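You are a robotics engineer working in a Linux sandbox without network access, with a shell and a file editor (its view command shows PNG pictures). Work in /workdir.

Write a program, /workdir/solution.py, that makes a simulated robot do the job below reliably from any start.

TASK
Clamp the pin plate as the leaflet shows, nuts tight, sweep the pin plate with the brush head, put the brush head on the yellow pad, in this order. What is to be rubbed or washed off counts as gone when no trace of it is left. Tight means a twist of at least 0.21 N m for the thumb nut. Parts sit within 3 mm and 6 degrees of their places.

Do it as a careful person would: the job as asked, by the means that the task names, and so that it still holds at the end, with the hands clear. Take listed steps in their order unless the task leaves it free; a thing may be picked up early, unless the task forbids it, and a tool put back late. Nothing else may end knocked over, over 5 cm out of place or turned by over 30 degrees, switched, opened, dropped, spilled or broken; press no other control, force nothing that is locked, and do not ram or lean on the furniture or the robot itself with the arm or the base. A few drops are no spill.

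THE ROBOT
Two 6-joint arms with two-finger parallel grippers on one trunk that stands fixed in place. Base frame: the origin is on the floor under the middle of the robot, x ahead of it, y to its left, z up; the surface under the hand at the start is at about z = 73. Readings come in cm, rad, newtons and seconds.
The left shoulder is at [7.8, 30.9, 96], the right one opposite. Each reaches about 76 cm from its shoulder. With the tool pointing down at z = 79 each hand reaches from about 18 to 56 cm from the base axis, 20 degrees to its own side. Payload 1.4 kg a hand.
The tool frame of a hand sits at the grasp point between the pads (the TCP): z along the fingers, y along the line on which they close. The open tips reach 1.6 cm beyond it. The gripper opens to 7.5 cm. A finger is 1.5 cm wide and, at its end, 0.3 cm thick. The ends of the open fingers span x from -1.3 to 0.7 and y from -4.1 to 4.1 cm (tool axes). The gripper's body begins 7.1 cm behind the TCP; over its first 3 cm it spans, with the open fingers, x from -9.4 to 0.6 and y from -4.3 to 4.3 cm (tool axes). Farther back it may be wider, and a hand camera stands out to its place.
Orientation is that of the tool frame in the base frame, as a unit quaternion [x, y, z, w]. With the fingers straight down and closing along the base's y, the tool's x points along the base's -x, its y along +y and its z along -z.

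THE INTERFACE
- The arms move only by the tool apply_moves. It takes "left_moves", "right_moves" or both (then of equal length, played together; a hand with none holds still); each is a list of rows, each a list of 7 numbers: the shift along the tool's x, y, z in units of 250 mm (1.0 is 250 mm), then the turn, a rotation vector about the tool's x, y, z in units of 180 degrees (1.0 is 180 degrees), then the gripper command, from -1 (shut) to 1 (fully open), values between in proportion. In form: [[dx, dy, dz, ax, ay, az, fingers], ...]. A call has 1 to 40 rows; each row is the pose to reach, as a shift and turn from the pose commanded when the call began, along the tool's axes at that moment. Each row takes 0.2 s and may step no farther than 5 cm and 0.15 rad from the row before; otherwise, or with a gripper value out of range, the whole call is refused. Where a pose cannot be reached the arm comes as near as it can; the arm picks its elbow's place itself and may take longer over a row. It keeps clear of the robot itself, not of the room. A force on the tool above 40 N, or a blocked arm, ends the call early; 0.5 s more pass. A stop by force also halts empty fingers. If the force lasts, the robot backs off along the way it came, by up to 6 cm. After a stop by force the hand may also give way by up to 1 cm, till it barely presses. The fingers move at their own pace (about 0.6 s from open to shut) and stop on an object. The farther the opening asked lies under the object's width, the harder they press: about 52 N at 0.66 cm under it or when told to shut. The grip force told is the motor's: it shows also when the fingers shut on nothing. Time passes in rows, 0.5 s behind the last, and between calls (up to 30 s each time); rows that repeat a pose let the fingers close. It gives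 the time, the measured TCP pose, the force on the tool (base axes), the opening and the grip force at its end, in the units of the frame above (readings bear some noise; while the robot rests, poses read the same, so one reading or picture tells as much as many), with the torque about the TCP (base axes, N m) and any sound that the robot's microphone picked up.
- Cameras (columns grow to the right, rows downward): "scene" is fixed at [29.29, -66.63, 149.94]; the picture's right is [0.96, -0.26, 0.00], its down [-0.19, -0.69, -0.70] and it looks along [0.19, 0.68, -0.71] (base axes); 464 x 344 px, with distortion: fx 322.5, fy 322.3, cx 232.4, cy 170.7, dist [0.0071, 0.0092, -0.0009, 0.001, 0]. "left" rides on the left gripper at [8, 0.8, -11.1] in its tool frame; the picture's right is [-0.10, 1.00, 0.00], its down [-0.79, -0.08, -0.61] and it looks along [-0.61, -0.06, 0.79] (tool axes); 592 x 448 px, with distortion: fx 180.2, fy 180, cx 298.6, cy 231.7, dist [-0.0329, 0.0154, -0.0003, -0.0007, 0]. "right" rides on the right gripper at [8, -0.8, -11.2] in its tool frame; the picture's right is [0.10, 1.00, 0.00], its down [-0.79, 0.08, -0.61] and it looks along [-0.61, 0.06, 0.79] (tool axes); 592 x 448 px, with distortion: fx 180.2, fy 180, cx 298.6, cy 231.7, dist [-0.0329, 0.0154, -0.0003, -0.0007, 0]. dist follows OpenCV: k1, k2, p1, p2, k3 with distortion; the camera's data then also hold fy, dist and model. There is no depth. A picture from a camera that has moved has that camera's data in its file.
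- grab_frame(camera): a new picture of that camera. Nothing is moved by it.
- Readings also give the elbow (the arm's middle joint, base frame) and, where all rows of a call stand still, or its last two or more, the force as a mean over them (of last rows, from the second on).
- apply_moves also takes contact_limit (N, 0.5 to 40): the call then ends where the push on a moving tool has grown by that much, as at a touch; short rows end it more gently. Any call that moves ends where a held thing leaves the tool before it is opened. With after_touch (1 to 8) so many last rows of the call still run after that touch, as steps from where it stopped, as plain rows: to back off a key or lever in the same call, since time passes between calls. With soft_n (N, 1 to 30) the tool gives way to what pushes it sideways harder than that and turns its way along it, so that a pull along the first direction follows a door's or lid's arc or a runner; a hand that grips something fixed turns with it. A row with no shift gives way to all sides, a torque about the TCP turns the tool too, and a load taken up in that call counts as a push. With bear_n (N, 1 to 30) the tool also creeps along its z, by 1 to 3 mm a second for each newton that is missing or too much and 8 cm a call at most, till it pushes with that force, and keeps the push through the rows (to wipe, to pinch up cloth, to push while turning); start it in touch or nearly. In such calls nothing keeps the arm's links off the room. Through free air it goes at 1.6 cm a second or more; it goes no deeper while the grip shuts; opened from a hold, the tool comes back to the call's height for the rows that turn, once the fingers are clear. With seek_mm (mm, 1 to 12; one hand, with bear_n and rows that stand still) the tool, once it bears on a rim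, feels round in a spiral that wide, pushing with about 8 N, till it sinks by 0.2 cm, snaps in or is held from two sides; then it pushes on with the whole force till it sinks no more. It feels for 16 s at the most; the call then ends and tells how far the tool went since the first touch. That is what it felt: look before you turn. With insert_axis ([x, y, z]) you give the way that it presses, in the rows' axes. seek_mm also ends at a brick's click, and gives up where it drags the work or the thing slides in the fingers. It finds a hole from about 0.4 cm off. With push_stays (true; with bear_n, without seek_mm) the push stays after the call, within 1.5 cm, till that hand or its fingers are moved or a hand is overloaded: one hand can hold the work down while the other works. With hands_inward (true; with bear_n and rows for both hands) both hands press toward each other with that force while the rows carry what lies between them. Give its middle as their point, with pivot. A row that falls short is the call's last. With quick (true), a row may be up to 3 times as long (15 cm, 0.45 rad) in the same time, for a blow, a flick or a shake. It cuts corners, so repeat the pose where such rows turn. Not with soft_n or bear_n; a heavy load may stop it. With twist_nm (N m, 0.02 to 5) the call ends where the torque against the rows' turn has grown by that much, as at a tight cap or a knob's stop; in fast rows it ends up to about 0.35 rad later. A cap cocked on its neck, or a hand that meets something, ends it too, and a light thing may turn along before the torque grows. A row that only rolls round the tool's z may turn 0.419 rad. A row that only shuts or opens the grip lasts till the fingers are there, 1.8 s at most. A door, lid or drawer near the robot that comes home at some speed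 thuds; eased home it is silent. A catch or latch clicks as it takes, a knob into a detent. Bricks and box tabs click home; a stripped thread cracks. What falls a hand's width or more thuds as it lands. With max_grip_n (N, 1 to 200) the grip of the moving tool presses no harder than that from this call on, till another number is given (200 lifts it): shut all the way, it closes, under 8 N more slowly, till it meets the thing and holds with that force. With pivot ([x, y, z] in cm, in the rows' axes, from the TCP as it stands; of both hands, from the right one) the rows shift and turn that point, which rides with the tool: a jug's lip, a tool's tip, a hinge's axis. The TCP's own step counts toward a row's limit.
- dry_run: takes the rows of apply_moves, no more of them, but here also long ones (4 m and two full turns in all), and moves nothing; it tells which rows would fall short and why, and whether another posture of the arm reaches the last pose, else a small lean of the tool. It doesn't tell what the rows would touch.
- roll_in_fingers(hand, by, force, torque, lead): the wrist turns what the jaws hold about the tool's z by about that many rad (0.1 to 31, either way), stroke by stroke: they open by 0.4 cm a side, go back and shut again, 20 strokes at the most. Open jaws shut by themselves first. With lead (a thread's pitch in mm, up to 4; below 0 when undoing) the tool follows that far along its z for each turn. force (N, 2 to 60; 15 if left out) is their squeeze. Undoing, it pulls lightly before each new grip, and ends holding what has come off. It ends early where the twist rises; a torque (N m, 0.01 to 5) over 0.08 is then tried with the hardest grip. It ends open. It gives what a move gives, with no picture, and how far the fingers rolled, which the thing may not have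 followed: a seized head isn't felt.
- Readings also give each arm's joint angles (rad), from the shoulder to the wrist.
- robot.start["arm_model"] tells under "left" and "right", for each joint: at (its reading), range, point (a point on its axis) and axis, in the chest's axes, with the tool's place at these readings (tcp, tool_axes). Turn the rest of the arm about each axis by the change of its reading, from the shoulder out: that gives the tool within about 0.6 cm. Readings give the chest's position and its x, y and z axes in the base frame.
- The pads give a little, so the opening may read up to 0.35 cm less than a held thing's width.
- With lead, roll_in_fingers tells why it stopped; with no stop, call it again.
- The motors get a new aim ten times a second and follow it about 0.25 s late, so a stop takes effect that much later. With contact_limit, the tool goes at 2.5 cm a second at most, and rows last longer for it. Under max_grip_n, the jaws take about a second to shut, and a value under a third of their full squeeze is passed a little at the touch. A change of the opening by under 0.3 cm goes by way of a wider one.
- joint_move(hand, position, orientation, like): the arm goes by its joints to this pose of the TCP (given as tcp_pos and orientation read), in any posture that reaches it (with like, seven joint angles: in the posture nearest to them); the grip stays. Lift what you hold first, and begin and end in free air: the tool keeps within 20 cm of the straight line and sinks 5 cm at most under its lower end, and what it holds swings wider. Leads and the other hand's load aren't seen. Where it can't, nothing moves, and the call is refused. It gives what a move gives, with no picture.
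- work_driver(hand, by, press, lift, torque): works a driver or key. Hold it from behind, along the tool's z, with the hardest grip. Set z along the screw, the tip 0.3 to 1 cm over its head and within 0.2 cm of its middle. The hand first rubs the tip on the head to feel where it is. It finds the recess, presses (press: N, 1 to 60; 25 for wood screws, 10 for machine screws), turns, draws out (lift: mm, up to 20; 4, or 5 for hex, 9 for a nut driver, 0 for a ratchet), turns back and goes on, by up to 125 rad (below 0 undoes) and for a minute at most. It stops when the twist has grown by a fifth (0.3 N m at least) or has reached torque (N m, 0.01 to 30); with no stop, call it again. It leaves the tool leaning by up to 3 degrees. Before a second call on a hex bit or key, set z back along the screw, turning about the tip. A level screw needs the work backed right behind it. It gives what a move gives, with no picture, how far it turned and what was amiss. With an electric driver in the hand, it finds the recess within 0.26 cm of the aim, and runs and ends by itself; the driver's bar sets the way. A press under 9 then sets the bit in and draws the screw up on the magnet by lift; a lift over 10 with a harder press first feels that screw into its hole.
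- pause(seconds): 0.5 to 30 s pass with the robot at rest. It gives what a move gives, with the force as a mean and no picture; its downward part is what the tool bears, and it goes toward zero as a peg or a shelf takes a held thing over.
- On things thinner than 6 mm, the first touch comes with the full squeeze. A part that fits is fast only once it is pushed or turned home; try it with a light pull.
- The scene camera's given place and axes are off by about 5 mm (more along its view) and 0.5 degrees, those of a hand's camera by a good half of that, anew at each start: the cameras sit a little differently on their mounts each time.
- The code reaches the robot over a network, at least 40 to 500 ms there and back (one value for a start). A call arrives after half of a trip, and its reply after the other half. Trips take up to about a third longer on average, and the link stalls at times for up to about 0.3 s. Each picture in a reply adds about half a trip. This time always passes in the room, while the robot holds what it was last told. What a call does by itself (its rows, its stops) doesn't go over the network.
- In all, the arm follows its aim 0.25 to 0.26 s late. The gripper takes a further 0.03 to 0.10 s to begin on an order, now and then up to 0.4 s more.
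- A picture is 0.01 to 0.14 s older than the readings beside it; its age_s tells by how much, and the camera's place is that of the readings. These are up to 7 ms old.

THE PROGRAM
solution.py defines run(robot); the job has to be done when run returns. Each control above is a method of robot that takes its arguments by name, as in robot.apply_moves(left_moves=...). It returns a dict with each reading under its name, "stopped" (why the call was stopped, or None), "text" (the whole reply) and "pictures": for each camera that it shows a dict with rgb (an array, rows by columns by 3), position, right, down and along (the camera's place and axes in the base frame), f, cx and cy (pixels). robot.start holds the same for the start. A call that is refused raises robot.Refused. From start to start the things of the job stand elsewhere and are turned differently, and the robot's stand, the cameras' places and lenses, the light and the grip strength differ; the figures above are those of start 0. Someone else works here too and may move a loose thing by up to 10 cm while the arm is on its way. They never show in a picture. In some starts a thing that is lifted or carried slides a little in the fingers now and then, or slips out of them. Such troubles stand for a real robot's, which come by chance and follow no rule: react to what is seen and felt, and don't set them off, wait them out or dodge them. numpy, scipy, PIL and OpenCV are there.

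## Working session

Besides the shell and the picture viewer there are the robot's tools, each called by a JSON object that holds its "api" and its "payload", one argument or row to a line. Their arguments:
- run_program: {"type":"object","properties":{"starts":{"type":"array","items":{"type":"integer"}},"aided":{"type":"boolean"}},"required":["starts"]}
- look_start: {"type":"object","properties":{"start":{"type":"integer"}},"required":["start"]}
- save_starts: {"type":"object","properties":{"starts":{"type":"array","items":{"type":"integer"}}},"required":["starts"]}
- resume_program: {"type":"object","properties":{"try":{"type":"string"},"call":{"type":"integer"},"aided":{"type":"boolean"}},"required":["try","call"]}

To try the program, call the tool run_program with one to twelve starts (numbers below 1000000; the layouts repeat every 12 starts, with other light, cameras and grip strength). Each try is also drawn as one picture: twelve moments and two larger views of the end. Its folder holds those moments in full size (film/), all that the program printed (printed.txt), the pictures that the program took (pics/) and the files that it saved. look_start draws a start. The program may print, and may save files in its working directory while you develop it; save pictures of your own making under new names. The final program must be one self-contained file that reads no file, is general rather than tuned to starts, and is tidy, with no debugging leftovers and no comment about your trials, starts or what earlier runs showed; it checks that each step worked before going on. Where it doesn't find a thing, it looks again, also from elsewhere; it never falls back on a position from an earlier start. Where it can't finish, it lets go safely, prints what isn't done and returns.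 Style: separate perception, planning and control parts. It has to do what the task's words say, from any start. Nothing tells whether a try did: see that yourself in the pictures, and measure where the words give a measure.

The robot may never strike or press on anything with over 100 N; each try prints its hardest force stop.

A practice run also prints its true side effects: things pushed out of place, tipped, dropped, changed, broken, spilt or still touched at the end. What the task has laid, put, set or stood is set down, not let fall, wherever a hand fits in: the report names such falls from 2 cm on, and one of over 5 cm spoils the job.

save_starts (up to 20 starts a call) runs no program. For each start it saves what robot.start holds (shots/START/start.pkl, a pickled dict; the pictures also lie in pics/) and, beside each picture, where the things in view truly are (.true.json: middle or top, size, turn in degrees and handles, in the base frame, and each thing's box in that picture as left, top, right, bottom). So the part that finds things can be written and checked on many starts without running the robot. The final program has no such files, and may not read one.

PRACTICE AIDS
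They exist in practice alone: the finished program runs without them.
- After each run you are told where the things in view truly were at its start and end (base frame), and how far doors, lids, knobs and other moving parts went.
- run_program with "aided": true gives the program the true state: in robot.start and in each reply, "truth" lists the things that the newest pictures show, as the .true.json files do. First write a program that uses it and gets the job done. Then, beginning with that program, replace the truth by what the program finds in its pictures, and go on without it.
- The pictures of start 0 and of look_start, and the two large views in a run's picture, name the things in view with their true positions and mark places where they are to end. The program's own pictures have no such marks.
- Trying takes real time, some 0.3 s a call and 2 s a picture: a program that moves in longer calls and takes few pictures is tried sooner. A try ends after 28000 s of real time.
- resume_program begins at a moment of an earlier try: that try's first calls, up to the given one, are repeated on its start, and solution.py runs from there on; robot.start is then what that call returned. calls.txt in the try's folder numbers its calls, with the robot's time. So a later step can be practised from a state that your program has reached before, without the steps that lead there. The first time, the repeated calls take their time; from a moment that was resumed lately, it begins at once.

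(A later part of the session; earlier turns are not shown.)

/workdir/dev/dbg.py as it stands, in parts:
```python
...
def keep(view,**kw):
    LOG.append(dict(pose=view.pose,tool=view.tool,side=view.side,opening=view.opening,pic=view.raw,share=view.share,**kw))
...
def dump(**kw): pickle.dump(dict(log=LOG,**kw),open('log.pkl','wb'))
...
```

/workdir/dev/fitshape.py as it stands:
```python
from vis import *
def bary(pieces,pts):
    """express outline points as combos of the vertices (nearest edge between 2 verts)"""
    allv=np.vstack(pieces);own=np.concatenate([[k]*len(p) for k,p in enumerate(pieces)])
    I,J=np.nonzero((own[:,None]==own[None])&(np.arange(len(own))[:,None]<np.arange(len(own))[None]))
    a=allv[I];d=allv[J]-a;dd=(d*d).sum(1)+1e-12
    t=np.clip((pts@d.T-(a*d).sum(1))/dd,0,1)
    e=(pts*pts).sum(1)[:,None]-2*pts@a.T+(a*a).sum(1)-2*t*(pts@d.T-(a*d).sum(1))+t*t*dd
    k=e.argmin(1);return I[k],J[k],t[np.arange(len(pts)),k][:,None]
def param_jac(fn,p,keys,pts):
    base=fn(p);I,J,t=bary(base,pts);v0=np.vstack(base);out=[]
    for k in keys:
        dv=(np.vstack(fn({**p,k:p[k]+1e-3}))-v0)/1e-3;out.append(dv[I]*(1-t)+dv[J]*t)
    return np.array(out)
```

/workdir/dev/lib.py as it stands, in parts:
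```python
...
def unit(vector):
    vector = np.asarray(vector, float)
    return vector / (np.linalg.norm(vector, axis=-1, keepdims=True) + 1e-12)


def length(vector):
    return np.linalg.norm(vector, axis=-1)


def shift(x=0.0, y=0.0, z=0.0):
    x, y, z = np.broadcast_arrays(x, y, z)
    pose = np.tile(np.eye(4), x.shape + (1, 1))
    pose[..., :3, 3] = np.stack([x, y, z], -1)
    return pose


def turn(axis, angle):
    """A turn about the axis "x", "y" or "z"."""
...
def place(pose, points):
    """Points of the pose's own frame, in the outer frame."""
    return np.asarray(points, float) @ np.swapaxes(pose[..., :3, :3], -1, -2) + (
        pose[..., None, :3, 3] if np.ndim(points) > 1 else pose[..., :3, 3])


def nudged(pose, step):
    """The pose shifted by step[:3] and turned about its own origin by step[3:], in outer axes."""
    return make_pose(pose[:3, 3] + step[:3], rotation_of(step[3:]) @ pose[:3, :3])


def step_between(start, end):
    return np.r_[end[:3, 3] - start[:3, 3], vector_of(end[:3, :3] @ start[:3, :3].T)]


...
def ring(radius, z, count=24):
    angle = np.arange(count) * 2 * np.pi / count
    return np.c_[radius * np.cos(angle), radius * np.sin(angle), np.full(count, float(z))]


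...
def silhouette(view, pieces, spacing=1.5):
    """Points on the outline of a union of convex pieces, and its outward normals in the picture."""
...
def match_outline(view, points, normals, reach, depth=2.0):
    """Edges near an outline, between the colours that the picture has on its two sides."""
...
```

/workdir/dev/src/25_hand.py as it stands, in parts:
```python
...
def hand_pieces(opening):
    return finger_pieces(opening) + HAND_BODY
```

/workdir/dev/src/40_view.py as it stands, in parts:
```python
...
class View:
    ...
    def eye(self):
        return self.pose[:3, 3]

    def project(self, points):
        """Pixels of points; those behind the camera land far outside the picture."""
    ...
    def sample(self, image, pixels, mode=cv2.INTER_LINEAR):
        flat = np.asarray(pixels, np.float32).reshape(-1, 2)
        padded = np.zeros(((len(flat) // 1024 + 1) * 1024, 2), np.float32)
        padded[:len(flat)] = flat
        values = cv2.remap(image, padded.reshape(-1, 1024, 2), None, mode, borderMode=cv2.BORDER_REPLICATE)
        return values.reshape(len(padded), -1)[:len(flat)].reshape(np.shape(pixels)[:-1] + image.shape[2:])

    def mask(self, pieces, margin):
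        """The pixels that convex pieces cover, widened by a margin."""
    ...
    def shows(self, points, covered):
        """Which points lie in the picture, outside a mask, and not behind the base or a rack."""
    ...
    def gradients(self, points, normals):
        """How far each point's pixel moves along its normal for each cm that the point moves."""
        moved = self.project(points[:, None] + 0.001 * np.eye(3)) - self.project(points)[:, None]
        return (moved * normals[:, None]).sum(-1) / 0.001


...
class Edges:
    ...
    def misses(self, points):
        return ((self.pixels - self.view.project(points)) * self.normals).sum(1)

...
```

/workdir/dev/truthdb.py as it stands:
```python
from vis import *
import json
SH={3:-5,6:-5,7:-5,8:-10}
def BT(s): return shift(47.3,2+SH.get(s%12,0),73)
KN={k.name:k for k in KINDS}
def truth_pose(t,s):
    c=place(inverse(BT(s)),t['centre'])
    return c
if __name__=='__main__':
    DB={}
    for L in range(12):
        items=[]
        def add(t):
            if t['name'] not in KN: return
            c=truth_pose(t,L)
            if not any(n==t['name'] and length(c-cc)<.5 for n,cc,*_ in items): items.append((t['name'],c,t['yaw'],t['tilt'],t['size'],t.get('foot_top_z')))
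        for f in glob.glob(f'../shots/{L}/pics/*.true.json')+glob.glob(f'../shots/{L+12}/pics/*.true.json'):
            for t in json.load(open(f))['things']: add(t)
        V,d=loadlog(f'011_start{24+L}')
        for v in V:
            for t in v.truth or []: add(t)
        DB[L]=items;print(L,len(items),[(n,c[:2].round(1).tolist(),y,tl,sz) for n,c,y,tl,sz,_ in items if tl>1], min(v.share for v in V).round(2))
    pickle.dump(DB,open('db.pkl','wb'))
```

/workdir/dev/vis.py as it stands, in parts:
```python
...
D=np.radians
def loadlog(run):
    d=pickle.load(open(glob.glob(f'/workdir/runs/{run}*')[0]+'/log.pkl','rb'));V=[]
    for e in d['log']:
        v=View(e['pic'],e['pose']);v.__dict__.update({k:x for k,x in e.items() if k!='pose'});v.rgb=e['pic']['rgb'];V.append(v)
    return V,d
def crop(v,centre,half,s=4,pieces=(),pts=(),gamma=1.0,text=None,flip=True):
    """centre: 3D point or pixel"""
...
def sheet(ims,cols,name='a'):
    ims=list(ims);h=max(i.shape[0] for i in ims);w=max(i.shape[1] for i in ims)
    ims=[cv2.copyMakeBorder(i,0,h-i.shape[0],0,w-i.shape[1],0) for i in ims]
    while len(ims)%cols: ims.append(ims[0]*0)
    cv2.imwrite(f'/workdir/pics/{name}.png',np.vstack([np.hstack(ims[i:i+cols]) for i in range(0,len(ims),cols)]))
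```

View /workdir/pics/a.png

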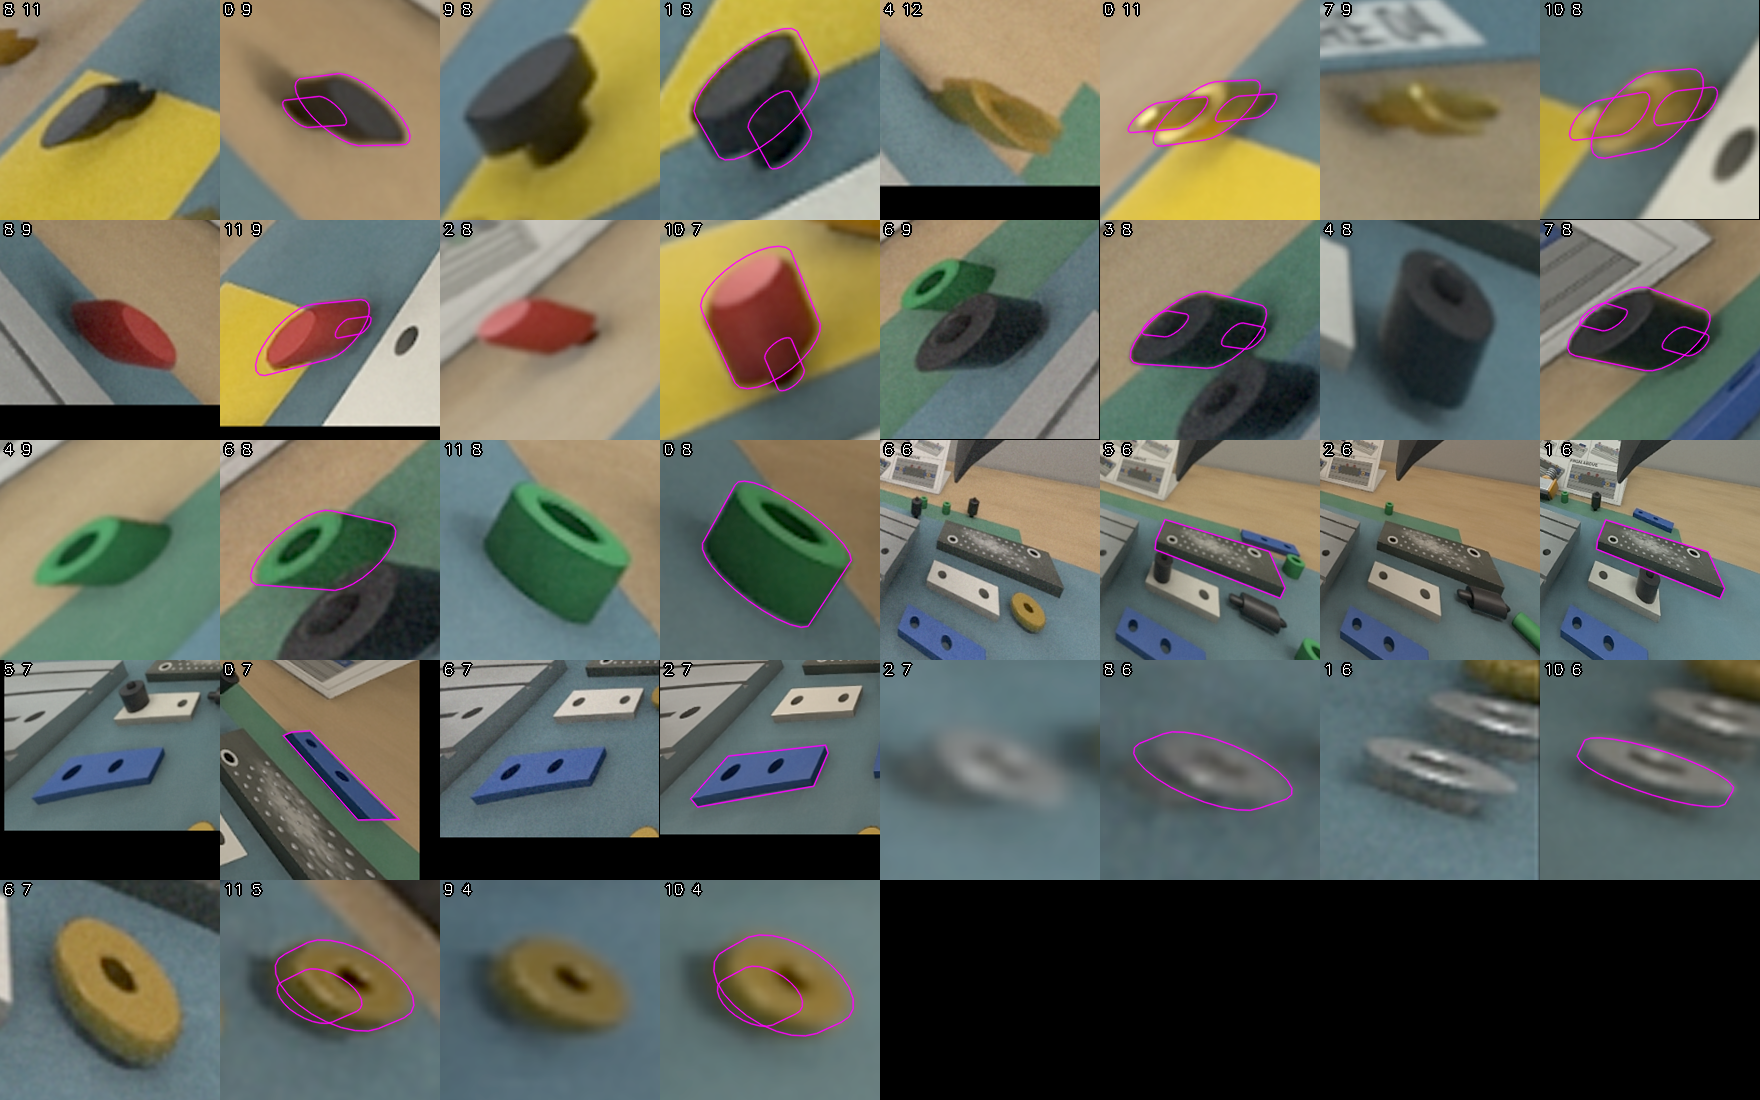

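```bash
cd /workdir/dev; cat >> truthdb.py <<'EOF'
def guess_pose(n,c,yaw,tilt,V):
    """pose of a truth item; for lying ones search the heading by colour uniformity"""
    k=KN[n]
    if tilt<60: return shift(*c)@turn('z',D(yaw))
    if tilt>120: return shift(*c)@turn('x',np.pi)
    best=(-1e9,None)
    for a in np.radians(np.arange(0,360,3)):
        T=shift(*c)@turn('z',a)@turn('y',np.pi/2);s=0
        for v in V:
            if not v.shows(place(T,k.vertices),v.covered).all(): continue
            p,nn=silhouette(v,[place(T,q) for q in k.pieces],1);px=v.project(p)
            a1=np.log(v.sample(v.image,px+nn)+10);a2=np.log(v.sample(v.image,px-nn)+10);s+=length(a1-a2).sum()
        best=max(best,(s,T),key=lambda e:e[0])
    return best[1]
def load(run):
    V,d=loadlog(run)
    for v in V: v.covered=v.mask([place(v.tool,p) for p in hand_pieces(v.opening)[:6]],2)
    return V
EOF
cat > t.py <<'EOF'
from truthdb import *
DB=pickle.load(open('db.pkl','rb'));ims=[];PO={}
for L in range(12):
    V=load(f'011_start{24+L}');PO[L]=[]
    for n,c,yaw,tilt,*_ in DB[L]:
        T=guess_pose(n,c,yaw,tilt,V);PO[L].append((n,T,tilt))
        if tilt<60: continue
        print(L,n,yaw,np.degrees(np.arctan2(T[1,2],T[0,2])))
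        cs=[]
        for v in V:
            if not v.shows(place(T,KN[n].vertices),v.covered).all(): continue
            ray=unit(c-v.eye);cs.append((length(np.cross(ray,T[:3,2]))**6*length(v.project(c+.01*T[:3,2])-v.project(c)),v,ray))
        for sc,v,ray in sorted(cs,key=lambda e:-e[0])[:2]:
            s=unit(np.cross(ray,T[:3,2]));S=60
            z,r=np.meshgrid(np.arange(3,-3,-1/S),np.arange(-1.5,1.5,1/S),indexing='ij')
            im=v.sample(v.rgb.astype('f4'),v.project(c+z[...,None]*T[:3,2]+r[...,None]*s),cv2.INTER_CUBIC)
            im=np.ascontiguousarray((255*np.clip(im/255,0,1)**.7).astype('u1')[...,::-1])
            for zz in np.arange(0,5.1,.4):
                for rr in(-.8,-.4,0,.4,.8): cv2.circle(im,(int((rr+1.5)*S),int((3+KN[n].half[2]-zz)*S)),1,(255,0,255),-1)
            cv2.putText(im,f'{L} {np.degrees(np.arcsin(ray@T[:3,2])):.0f}',(3,14),0,.5,(255,255,255));ims.append(im)
pickle.dump(PO,open('po.pkl','wb'))
sheet(ims,10)
EOF
OMP_NUM_THREADS=1 python t.py
```

```text
1 stop pin 2.0 90.0
1 buffer sleeve -177.0 96.00000000000001
2 buffer sleeve 136.0 45.0
2 heel post -171.0 -81.00000000000001
3 rest button -36.0 -90.0
3 rest button -81.0 -171.00000000000003
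5 locating pin 93.0 3.0000000000000004
5 heel post 177.0 -93.00000000000003
6 stop pin 89.0 -3.000000000000031
10 heel post -3.0 -93.00000000000003
11 locating pin -93.0 -5.999999999999997
```

View /workdir/pics/a.png

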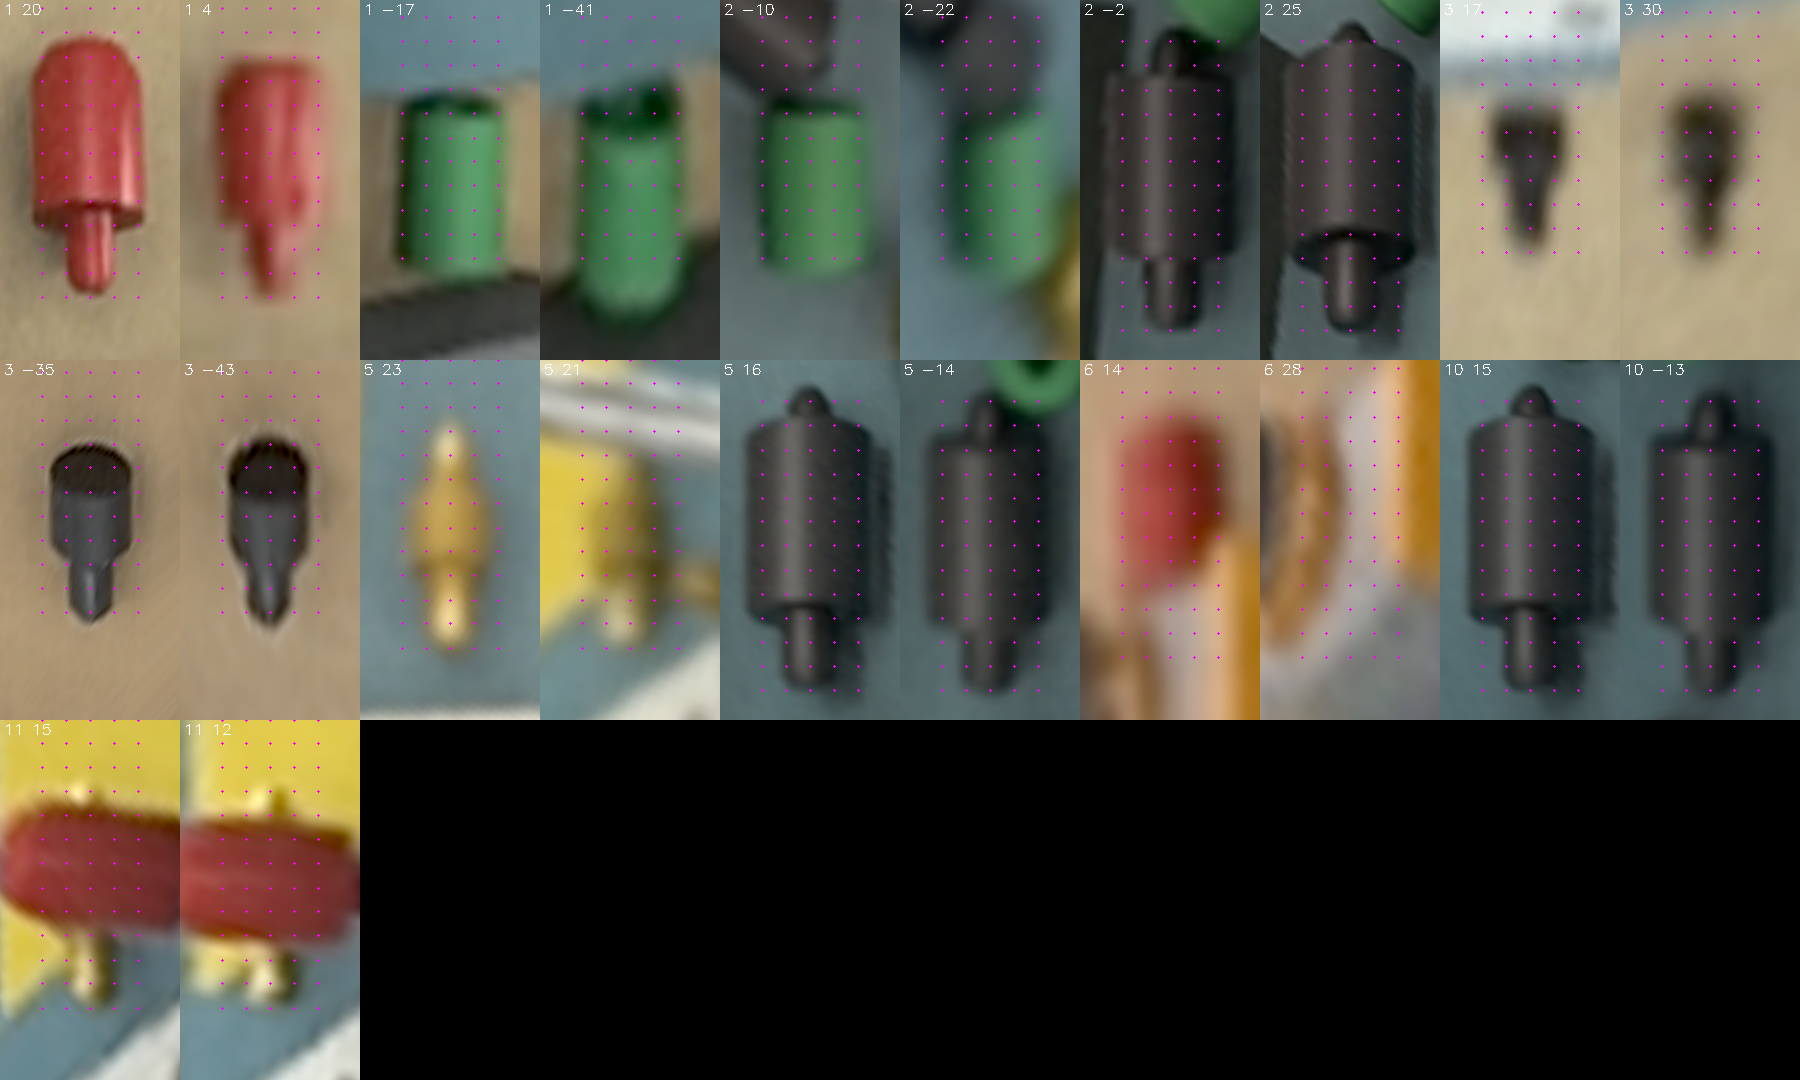

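```bash
cd /workdir/dev; cat > fitparts.py <<'EOF'
from truthdb import *
from fitshape import param_jac
PO=pickle.load(open('po.pkl','rb'))
def T12(*seg):
    m=seg[-1][1]/2
    return [np.vstack([ring(a,l-m,16),ring(b,h-m,16)]) for l,h,a,b in seg]
stem=lambda p:[(0,p['c'],p['rt'],p['rs']),(p['c'],p['s'],p['rs'],p['rs'])]
S=dict(c=.3,rt=.25,rs=.37,s=1.3)
M={'rest button':(lambda p:T12(*stem(p),(p['s'],2.4,p['r'],p['r'])),dict(S,r=.7)),
'locating pin':(lambda p:T12(*stem(p),(p['s'],p['h'],p['r'],p['r']),(p['h'],p['n'],p['rn'],p['rn']),(p['n'],3.6,p['rn'],p['re'])),dict(S,r=.7,h=2.3,n=3.0,rn=.37,re=.15)),
'stop pin':(lambda p:T12(*stem(p),(p['s'],p['h'],p['r'],p['r']),(p['h'],3.9,p['r'],p['re'])),dict(S,r=.93,h=3.6,re=.75)),
'heel post':(lambda p:T12(*stem(p),(p['s'],p['h'],p['r'],p['r']),(p['h'],p['n'],p['rn'],p['rn']),(p['n'],5,p['rn'],p['re'])),dict(S,rs=.45,rt=.35,s=1.2,r=1.08,h=4.2,n=4.6,rn=.37,re=.2)),
'buffer sleeve':(lambda p:T12((0,2.6,p['r'],p['r'])),dict(r=.87)),
'thumb nut':(lambda p:T12((0,p['s'],p['rs'],p['rs']),(p['s'],1.6,p['r'],p['r'])),dict(s=.7,rs=.8,r=1.42)),
'thick washer':(lambda p:T12((0,.5,p['r'],p['r'])),dict(r=1.13))}
VV={L:load(f'011_start{24+L}') for L in range(12)}
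for name,(fn,P) in M.items():
    inst=[]
    for L in range(12):
        for n,T,tilt in PO[L]:
            if n!=name or 1<tilt<60: continue
            vs=[]
            for v in VV[L]:
                if length(v.eye-T[:3,3])>32 or not v.shows(T[None,:3,3],v.covered)[0]: continue
                oth=[place(T2,q) for n2,T2,_ in PO[L] if T2 is not T and length(T2[:3,3]-v.eye)<length(T[:3,3]-v.eye)+1 for q in KN[n2].pieces]
                vs.append((v,v.covered|v.mask(oth,2)))
            inst.append([T,T,vs,tilt])
    keys=list(P);P0=dict(P)
    for reach in(2,1.5,1.5,1,1,1):
        H=np.eye(len(keys))/.2**2;g=np.array([P0[k]-P[k] for k in keys])/.2**2;keep=[];rr=[]
        for T,T0,vs,tilt in inst:
            pri=np.diag(1/np.array([.1,.1,.03,.005,.005,.1])**2);A=pri.copy();a=pri@step_between(T,T0);B=np.zeros((6,len(keys)))
            for v,cov in vs:
                f=lambda p:[place(T,q) for q in fn(p)]
                pts,n=silhouette(v,f(P),1.5);ok=v.shows(pts,cov)
                if ok.sum()<5: continue
                e=match_outline(v,pts[ok],n[ok],reach,1.5)
                if len(e.points)<3: continue
                r=e.misses(e.points);G=v.gradients(e.points,e.normals);J=np.c_[G,np.cross(e.points-T[:3,3],G)]
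                K=(param_jac(f,P,keys,e.points)*G).sum(-1).T;w=1/(1+(r/.6)**2)**2/.5**2;rr.append(r)
                A+=J.T@(J*w[:,None]);a+=J.T@(w*r);B+=J.T@(K*w[:,None]);H+=K.T@(K*w[:,None]);g+=K.T@(w*r)
            Ai=np.linalg.inv(A);H-=B.T@Ai@B;g-=B.T@Ai@a;keep.append((Ai,B,a))
        d=np.linalg.solve(H,g)
        for k,x in zip(keys,d): P[k]+=x
        for I,(Ai,B,a) in zip(inst,keep): I[0]=nudged(I[0],Ai@(a-B@d))
    E=np.array([step_between(I[1],I[0])[:3] for I in inst])
    print(name,len(inst),np.median(np.abs(np.concatenate(rr))).round(2),{k:round(float(v),2) for k,v in P.items()},np.sqrt(np.diag(np.linalg.inv(H))),'pos err',E.mean(0),E.std(0))
EOF
OMP_NUM_THREADS=1 python fitparts.py
```

```text
rest button 23 0.11 {'c': 0.25, 'rt': 0.19, 'rs': 0.37, 's': 1.3, 'r': 0.68} [0.01 0.02 0.   0.02 0.  ] pos err [-0.02  0.01 -0.  ] [0.03 0.02 0.01]
locating pin 24 0.11 {'c': 0.26, 'rt': 0.21, 'rs': 0.37, 's': 1.29, 'r': 0.68, 'h': 2.37, 'n': 3.07, 'rn': 0.38, 're': 0.15} [0.02 0.02 0.   0.02 0.   0.02 0.02 0.01 0.01] pos err [-0.01  0.    0.  ] [0.02 0.01 0.  ]
stop pin 24 0.11 {'c': 0.25, 'rt': 0.18, 'rs': 0.36, 's': 1.23, 'r': 0.92, 'h': 3.52, 're': 0.73} [0.02 0.02 0.01 0.01 0.   0.01 0.01] pos err [-0.01  0.02  0.  ] [0.02 0.02 0.01]
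heel post 24 0.11 {'c': 0.27, 'rt': 0.31, 'rs': 0.48, 's': 1.25, 'r': 1.07, 'h': 4.2, 'n': 4.7, 'rn': 0.39, 're': 0.21} [0.02 0.02 0.01 0.01 0.   0.01 0.02 0.01 0.02] pos err [-0.01  0.01  0.  ] [0.02 0.02 0.01]
buffer sleeve 24 0.12 {'r': 0.88} [0.] pos err [-0. -0.  0.] [0.02 0.04 0.01]
thumb nut 17 0.09 {'s': 0.9, 'rs': 0.92, 'r': 1.43} [0.02 0.02 0.  ] pos err [ 0.   -0.01  0.  ] [0.01 0.01 0.01]
thick washer 24 0.13 {'r': 1.1} [0.] pos err [ 0.01 -0.01  0.03] [0.02 0.02 0.01]
```

```bash
cd /workdir/dev; cat > t.py <<'EOF'
from truthdb import *
PO=pickle.load(open('po.pkl','rb'))
VV={L:load(f'011_start{24+L}') for L in range(12)}
def avg(items,P,S,grid,name):
    acc=0;ws=0
    for v,T in items:
        Q=place(T,P.reshape(-1,3)).reshape(P.shape)
        if not v.shows(Q[::20,::20].reshape(-1,3)+[0,0,.1],v.covered).all(): continue
        c=Q[len(Q)//2,Q.shape[1]//2];e=[unit(Q[0,1]-Q[0,0]),unit(Q[1,0]-Q[0,0])];w=abs(np.linalg.det([v.project(c+.01*x)-v.project(c) for x in e]))**2
        acc=acc+w*v.sample(v.rgb.astype('f4'),v.project(Q),cv2.INTER_CUBIC);ws+=w
    im=np.ascontiguousarray((255*np.clip(acc/ws/255,0,1)**.7).astype('u1')[...,::-1])
    for i in range(0,im.shape[0],S):
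        for j in range(0,im.shape[1],S): cv2.circle(im,(j,i),1,(255,0,255),-1)
    return im
def plane(a,b,z,S):
    y,x=np.meshgrid(np.arange(b,-b,-1/S),np.arange(-a,a,1/S),indexing='ij');return np.dstack([x,y,0*x+z])
S=50
it=lambda name,Ls:[(v,T) for L in Ls for n,T,t in PO[L] if n==name and t<1 for v in VV[L]]
ims=[avg(it('pin plate',[L]),plane(9,3,.9,S),S,1,'') for L in(0,5,8)]
ims.append(avg(it('strap clamp',range(12)),plane(9,3,.6,S)[:,200:-200],S,1,''))
z,y=np.meshgrid(np.arange(12,3,-1/30),np.arange(-15,15,1/30),indexing='ij')
ims.append(avg([(v,np.eye(4)) for L in range(12) for v in VV[L] if v.eye[0]<-14],np.dstack([0*y,y,z]),30,1,''))
ims.append(avg([(v,np.eye(4)) for L in range(12) for v in VV[L] if abs(v.eye[1])<22],plane(5,15,3.8,30).transpose(1,0,2),30,1,''))
sheet(ims,2)
ims=[]
from itertools import count
for L in range(12):
    best=[]
    for v in VV[L]:
        hsv=cv2.cvtColor(v.rgb,cv2.COLOR_RGB2HSV);m=((hsv[...,0]>10)&(hsv[...,0]<19)&(hsv[...,1]>185)&(hsv[...,2]>110)&(v.covered==0))
        if m.sum()>30 and v.side=='left' or m.sum()>200: best.append((m.sum(),v,np.argwhere(m).mean(0)[::-1]))
    for n,v,c in sorted(best,key=lambda e:-e[0])[:2]: ims.append(crop(v,c+[0,12],56,2.5,gamma=.7,text=f'{L} {n}'))
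sheet(ims,6,'b')
EOF
OMP_NUM_THREADS=1 python t.py
```

```text
Traceback (most recent call last):
  File "/workdir/dev/t.py", line 22, in <module>
    ims.append(avg([(v,np.eye(4)) for L in range(12) for v in VV[L] if v.eye[0]<-14],np.dstack([0*y,y,z]),30,1,''))
               ~~~^^^^^^^^^^^^^^^^^^^^^^^^^^^^^^^^^^^^^^^^^^^^^^^^^^^^^^^^^^^^^^^^^^^^^^^^^^^^^^^^^^^^^^^^^^^^^^^^
  File "/workdir/dev/t.py", line 11, in avg
    im=np.ascontiguousarray((255*np.clip(acc/ws/255,0,1)**.7).astype('u1')[...,::-1])
                                         ~~~^~~
ZeroDivisionError: division by zero
```

View /workdir/pics/a.png

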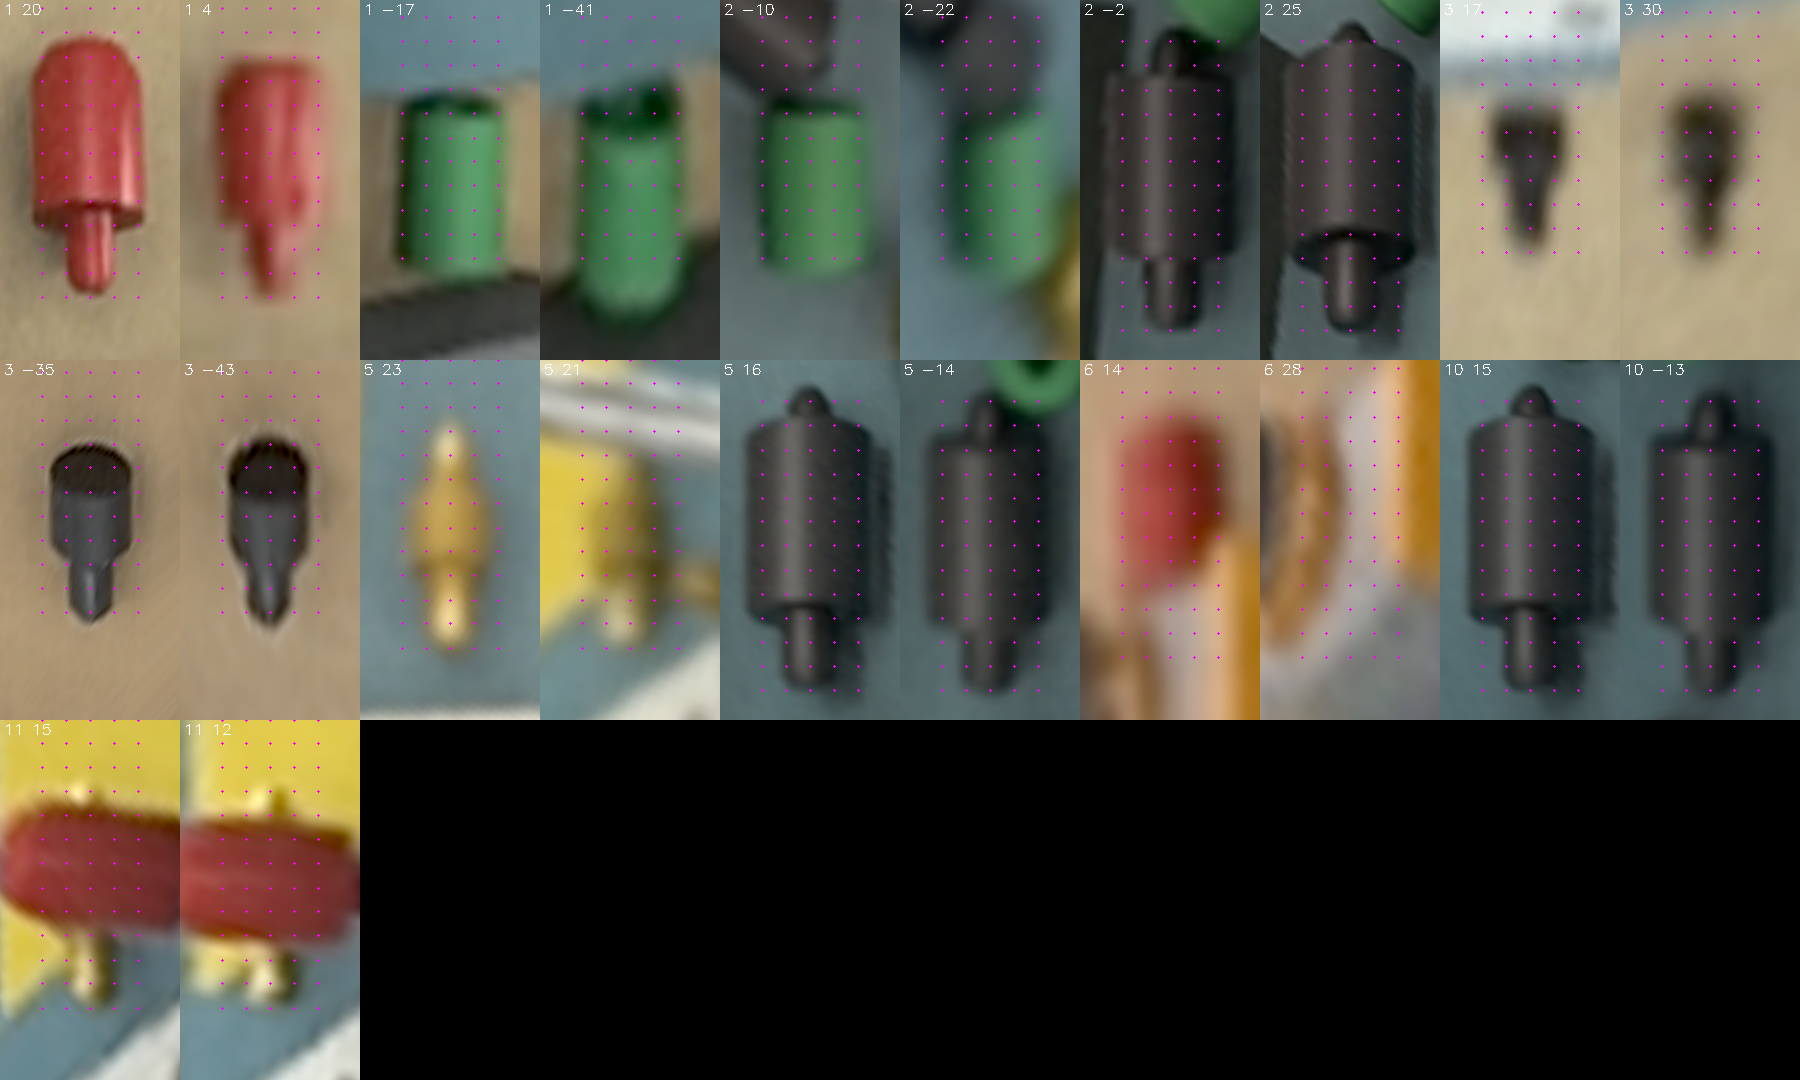

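View /workdir/pics/b.png

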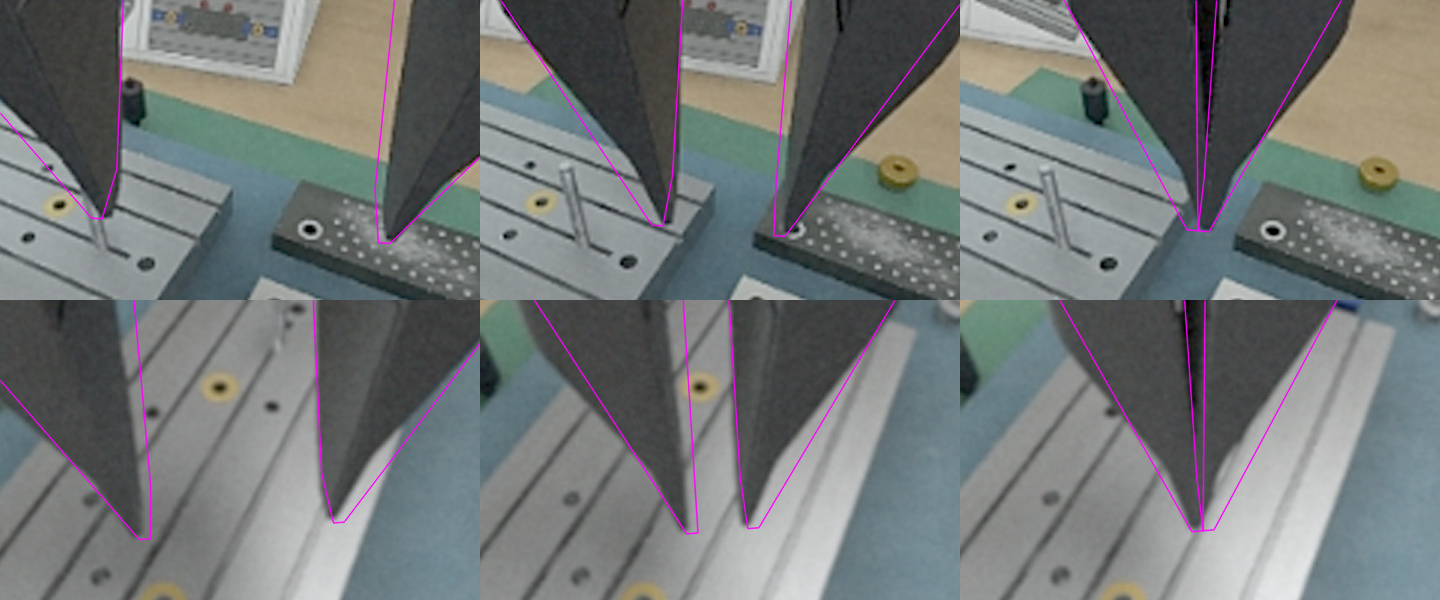

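```bash
cd /workdir/dev; python - <<'EOF'
s=open('t.py').read()
s=s.replace("""        if not v.shows(Q[::20,::20].reshape(-1,3)+[0,0,.1],v.covered).all(): continue
""","""        ok=cv2.resize(v.shows(Q[::5,::5]+[0,0,.1],v.covered).astype('f4'),Q.shape[1::-1])[...,None]
        if not ok.any(): continue
        px=v.project(Q)
""").replace("""        c=Q[len(Q)//2,Q.shape[1]//2];e=[unit(Q[0,1]-Q[0,0]),unit(Q[1,0]-Q[0,0])];w=abs(np.linalg.det([v.project(c+.01*x)-v.project(c) for x in e]))**2
""","""        a=np.gradient(px,axis=0);b=np.gradient(px,axis=1);w=ok*((a[...,0]*b[...,1]-a[...,1]*b[...,0])**2)[...,None]+1e-20
""").replace("ws+=w","ws=ws+w").replace("v.project(Q),cv2","px,cv2").replace("it('strap clamp',range(12))","it('strap clamp',range(4))").replace("for L in range(12) for v in VV[L] if","for L in range(4) for v in VV[L] if")
open('t.py','w').write(s)
EOF
OMP_NUM_THREADS=1 python t.py && echo ok
```

```text
ok
```

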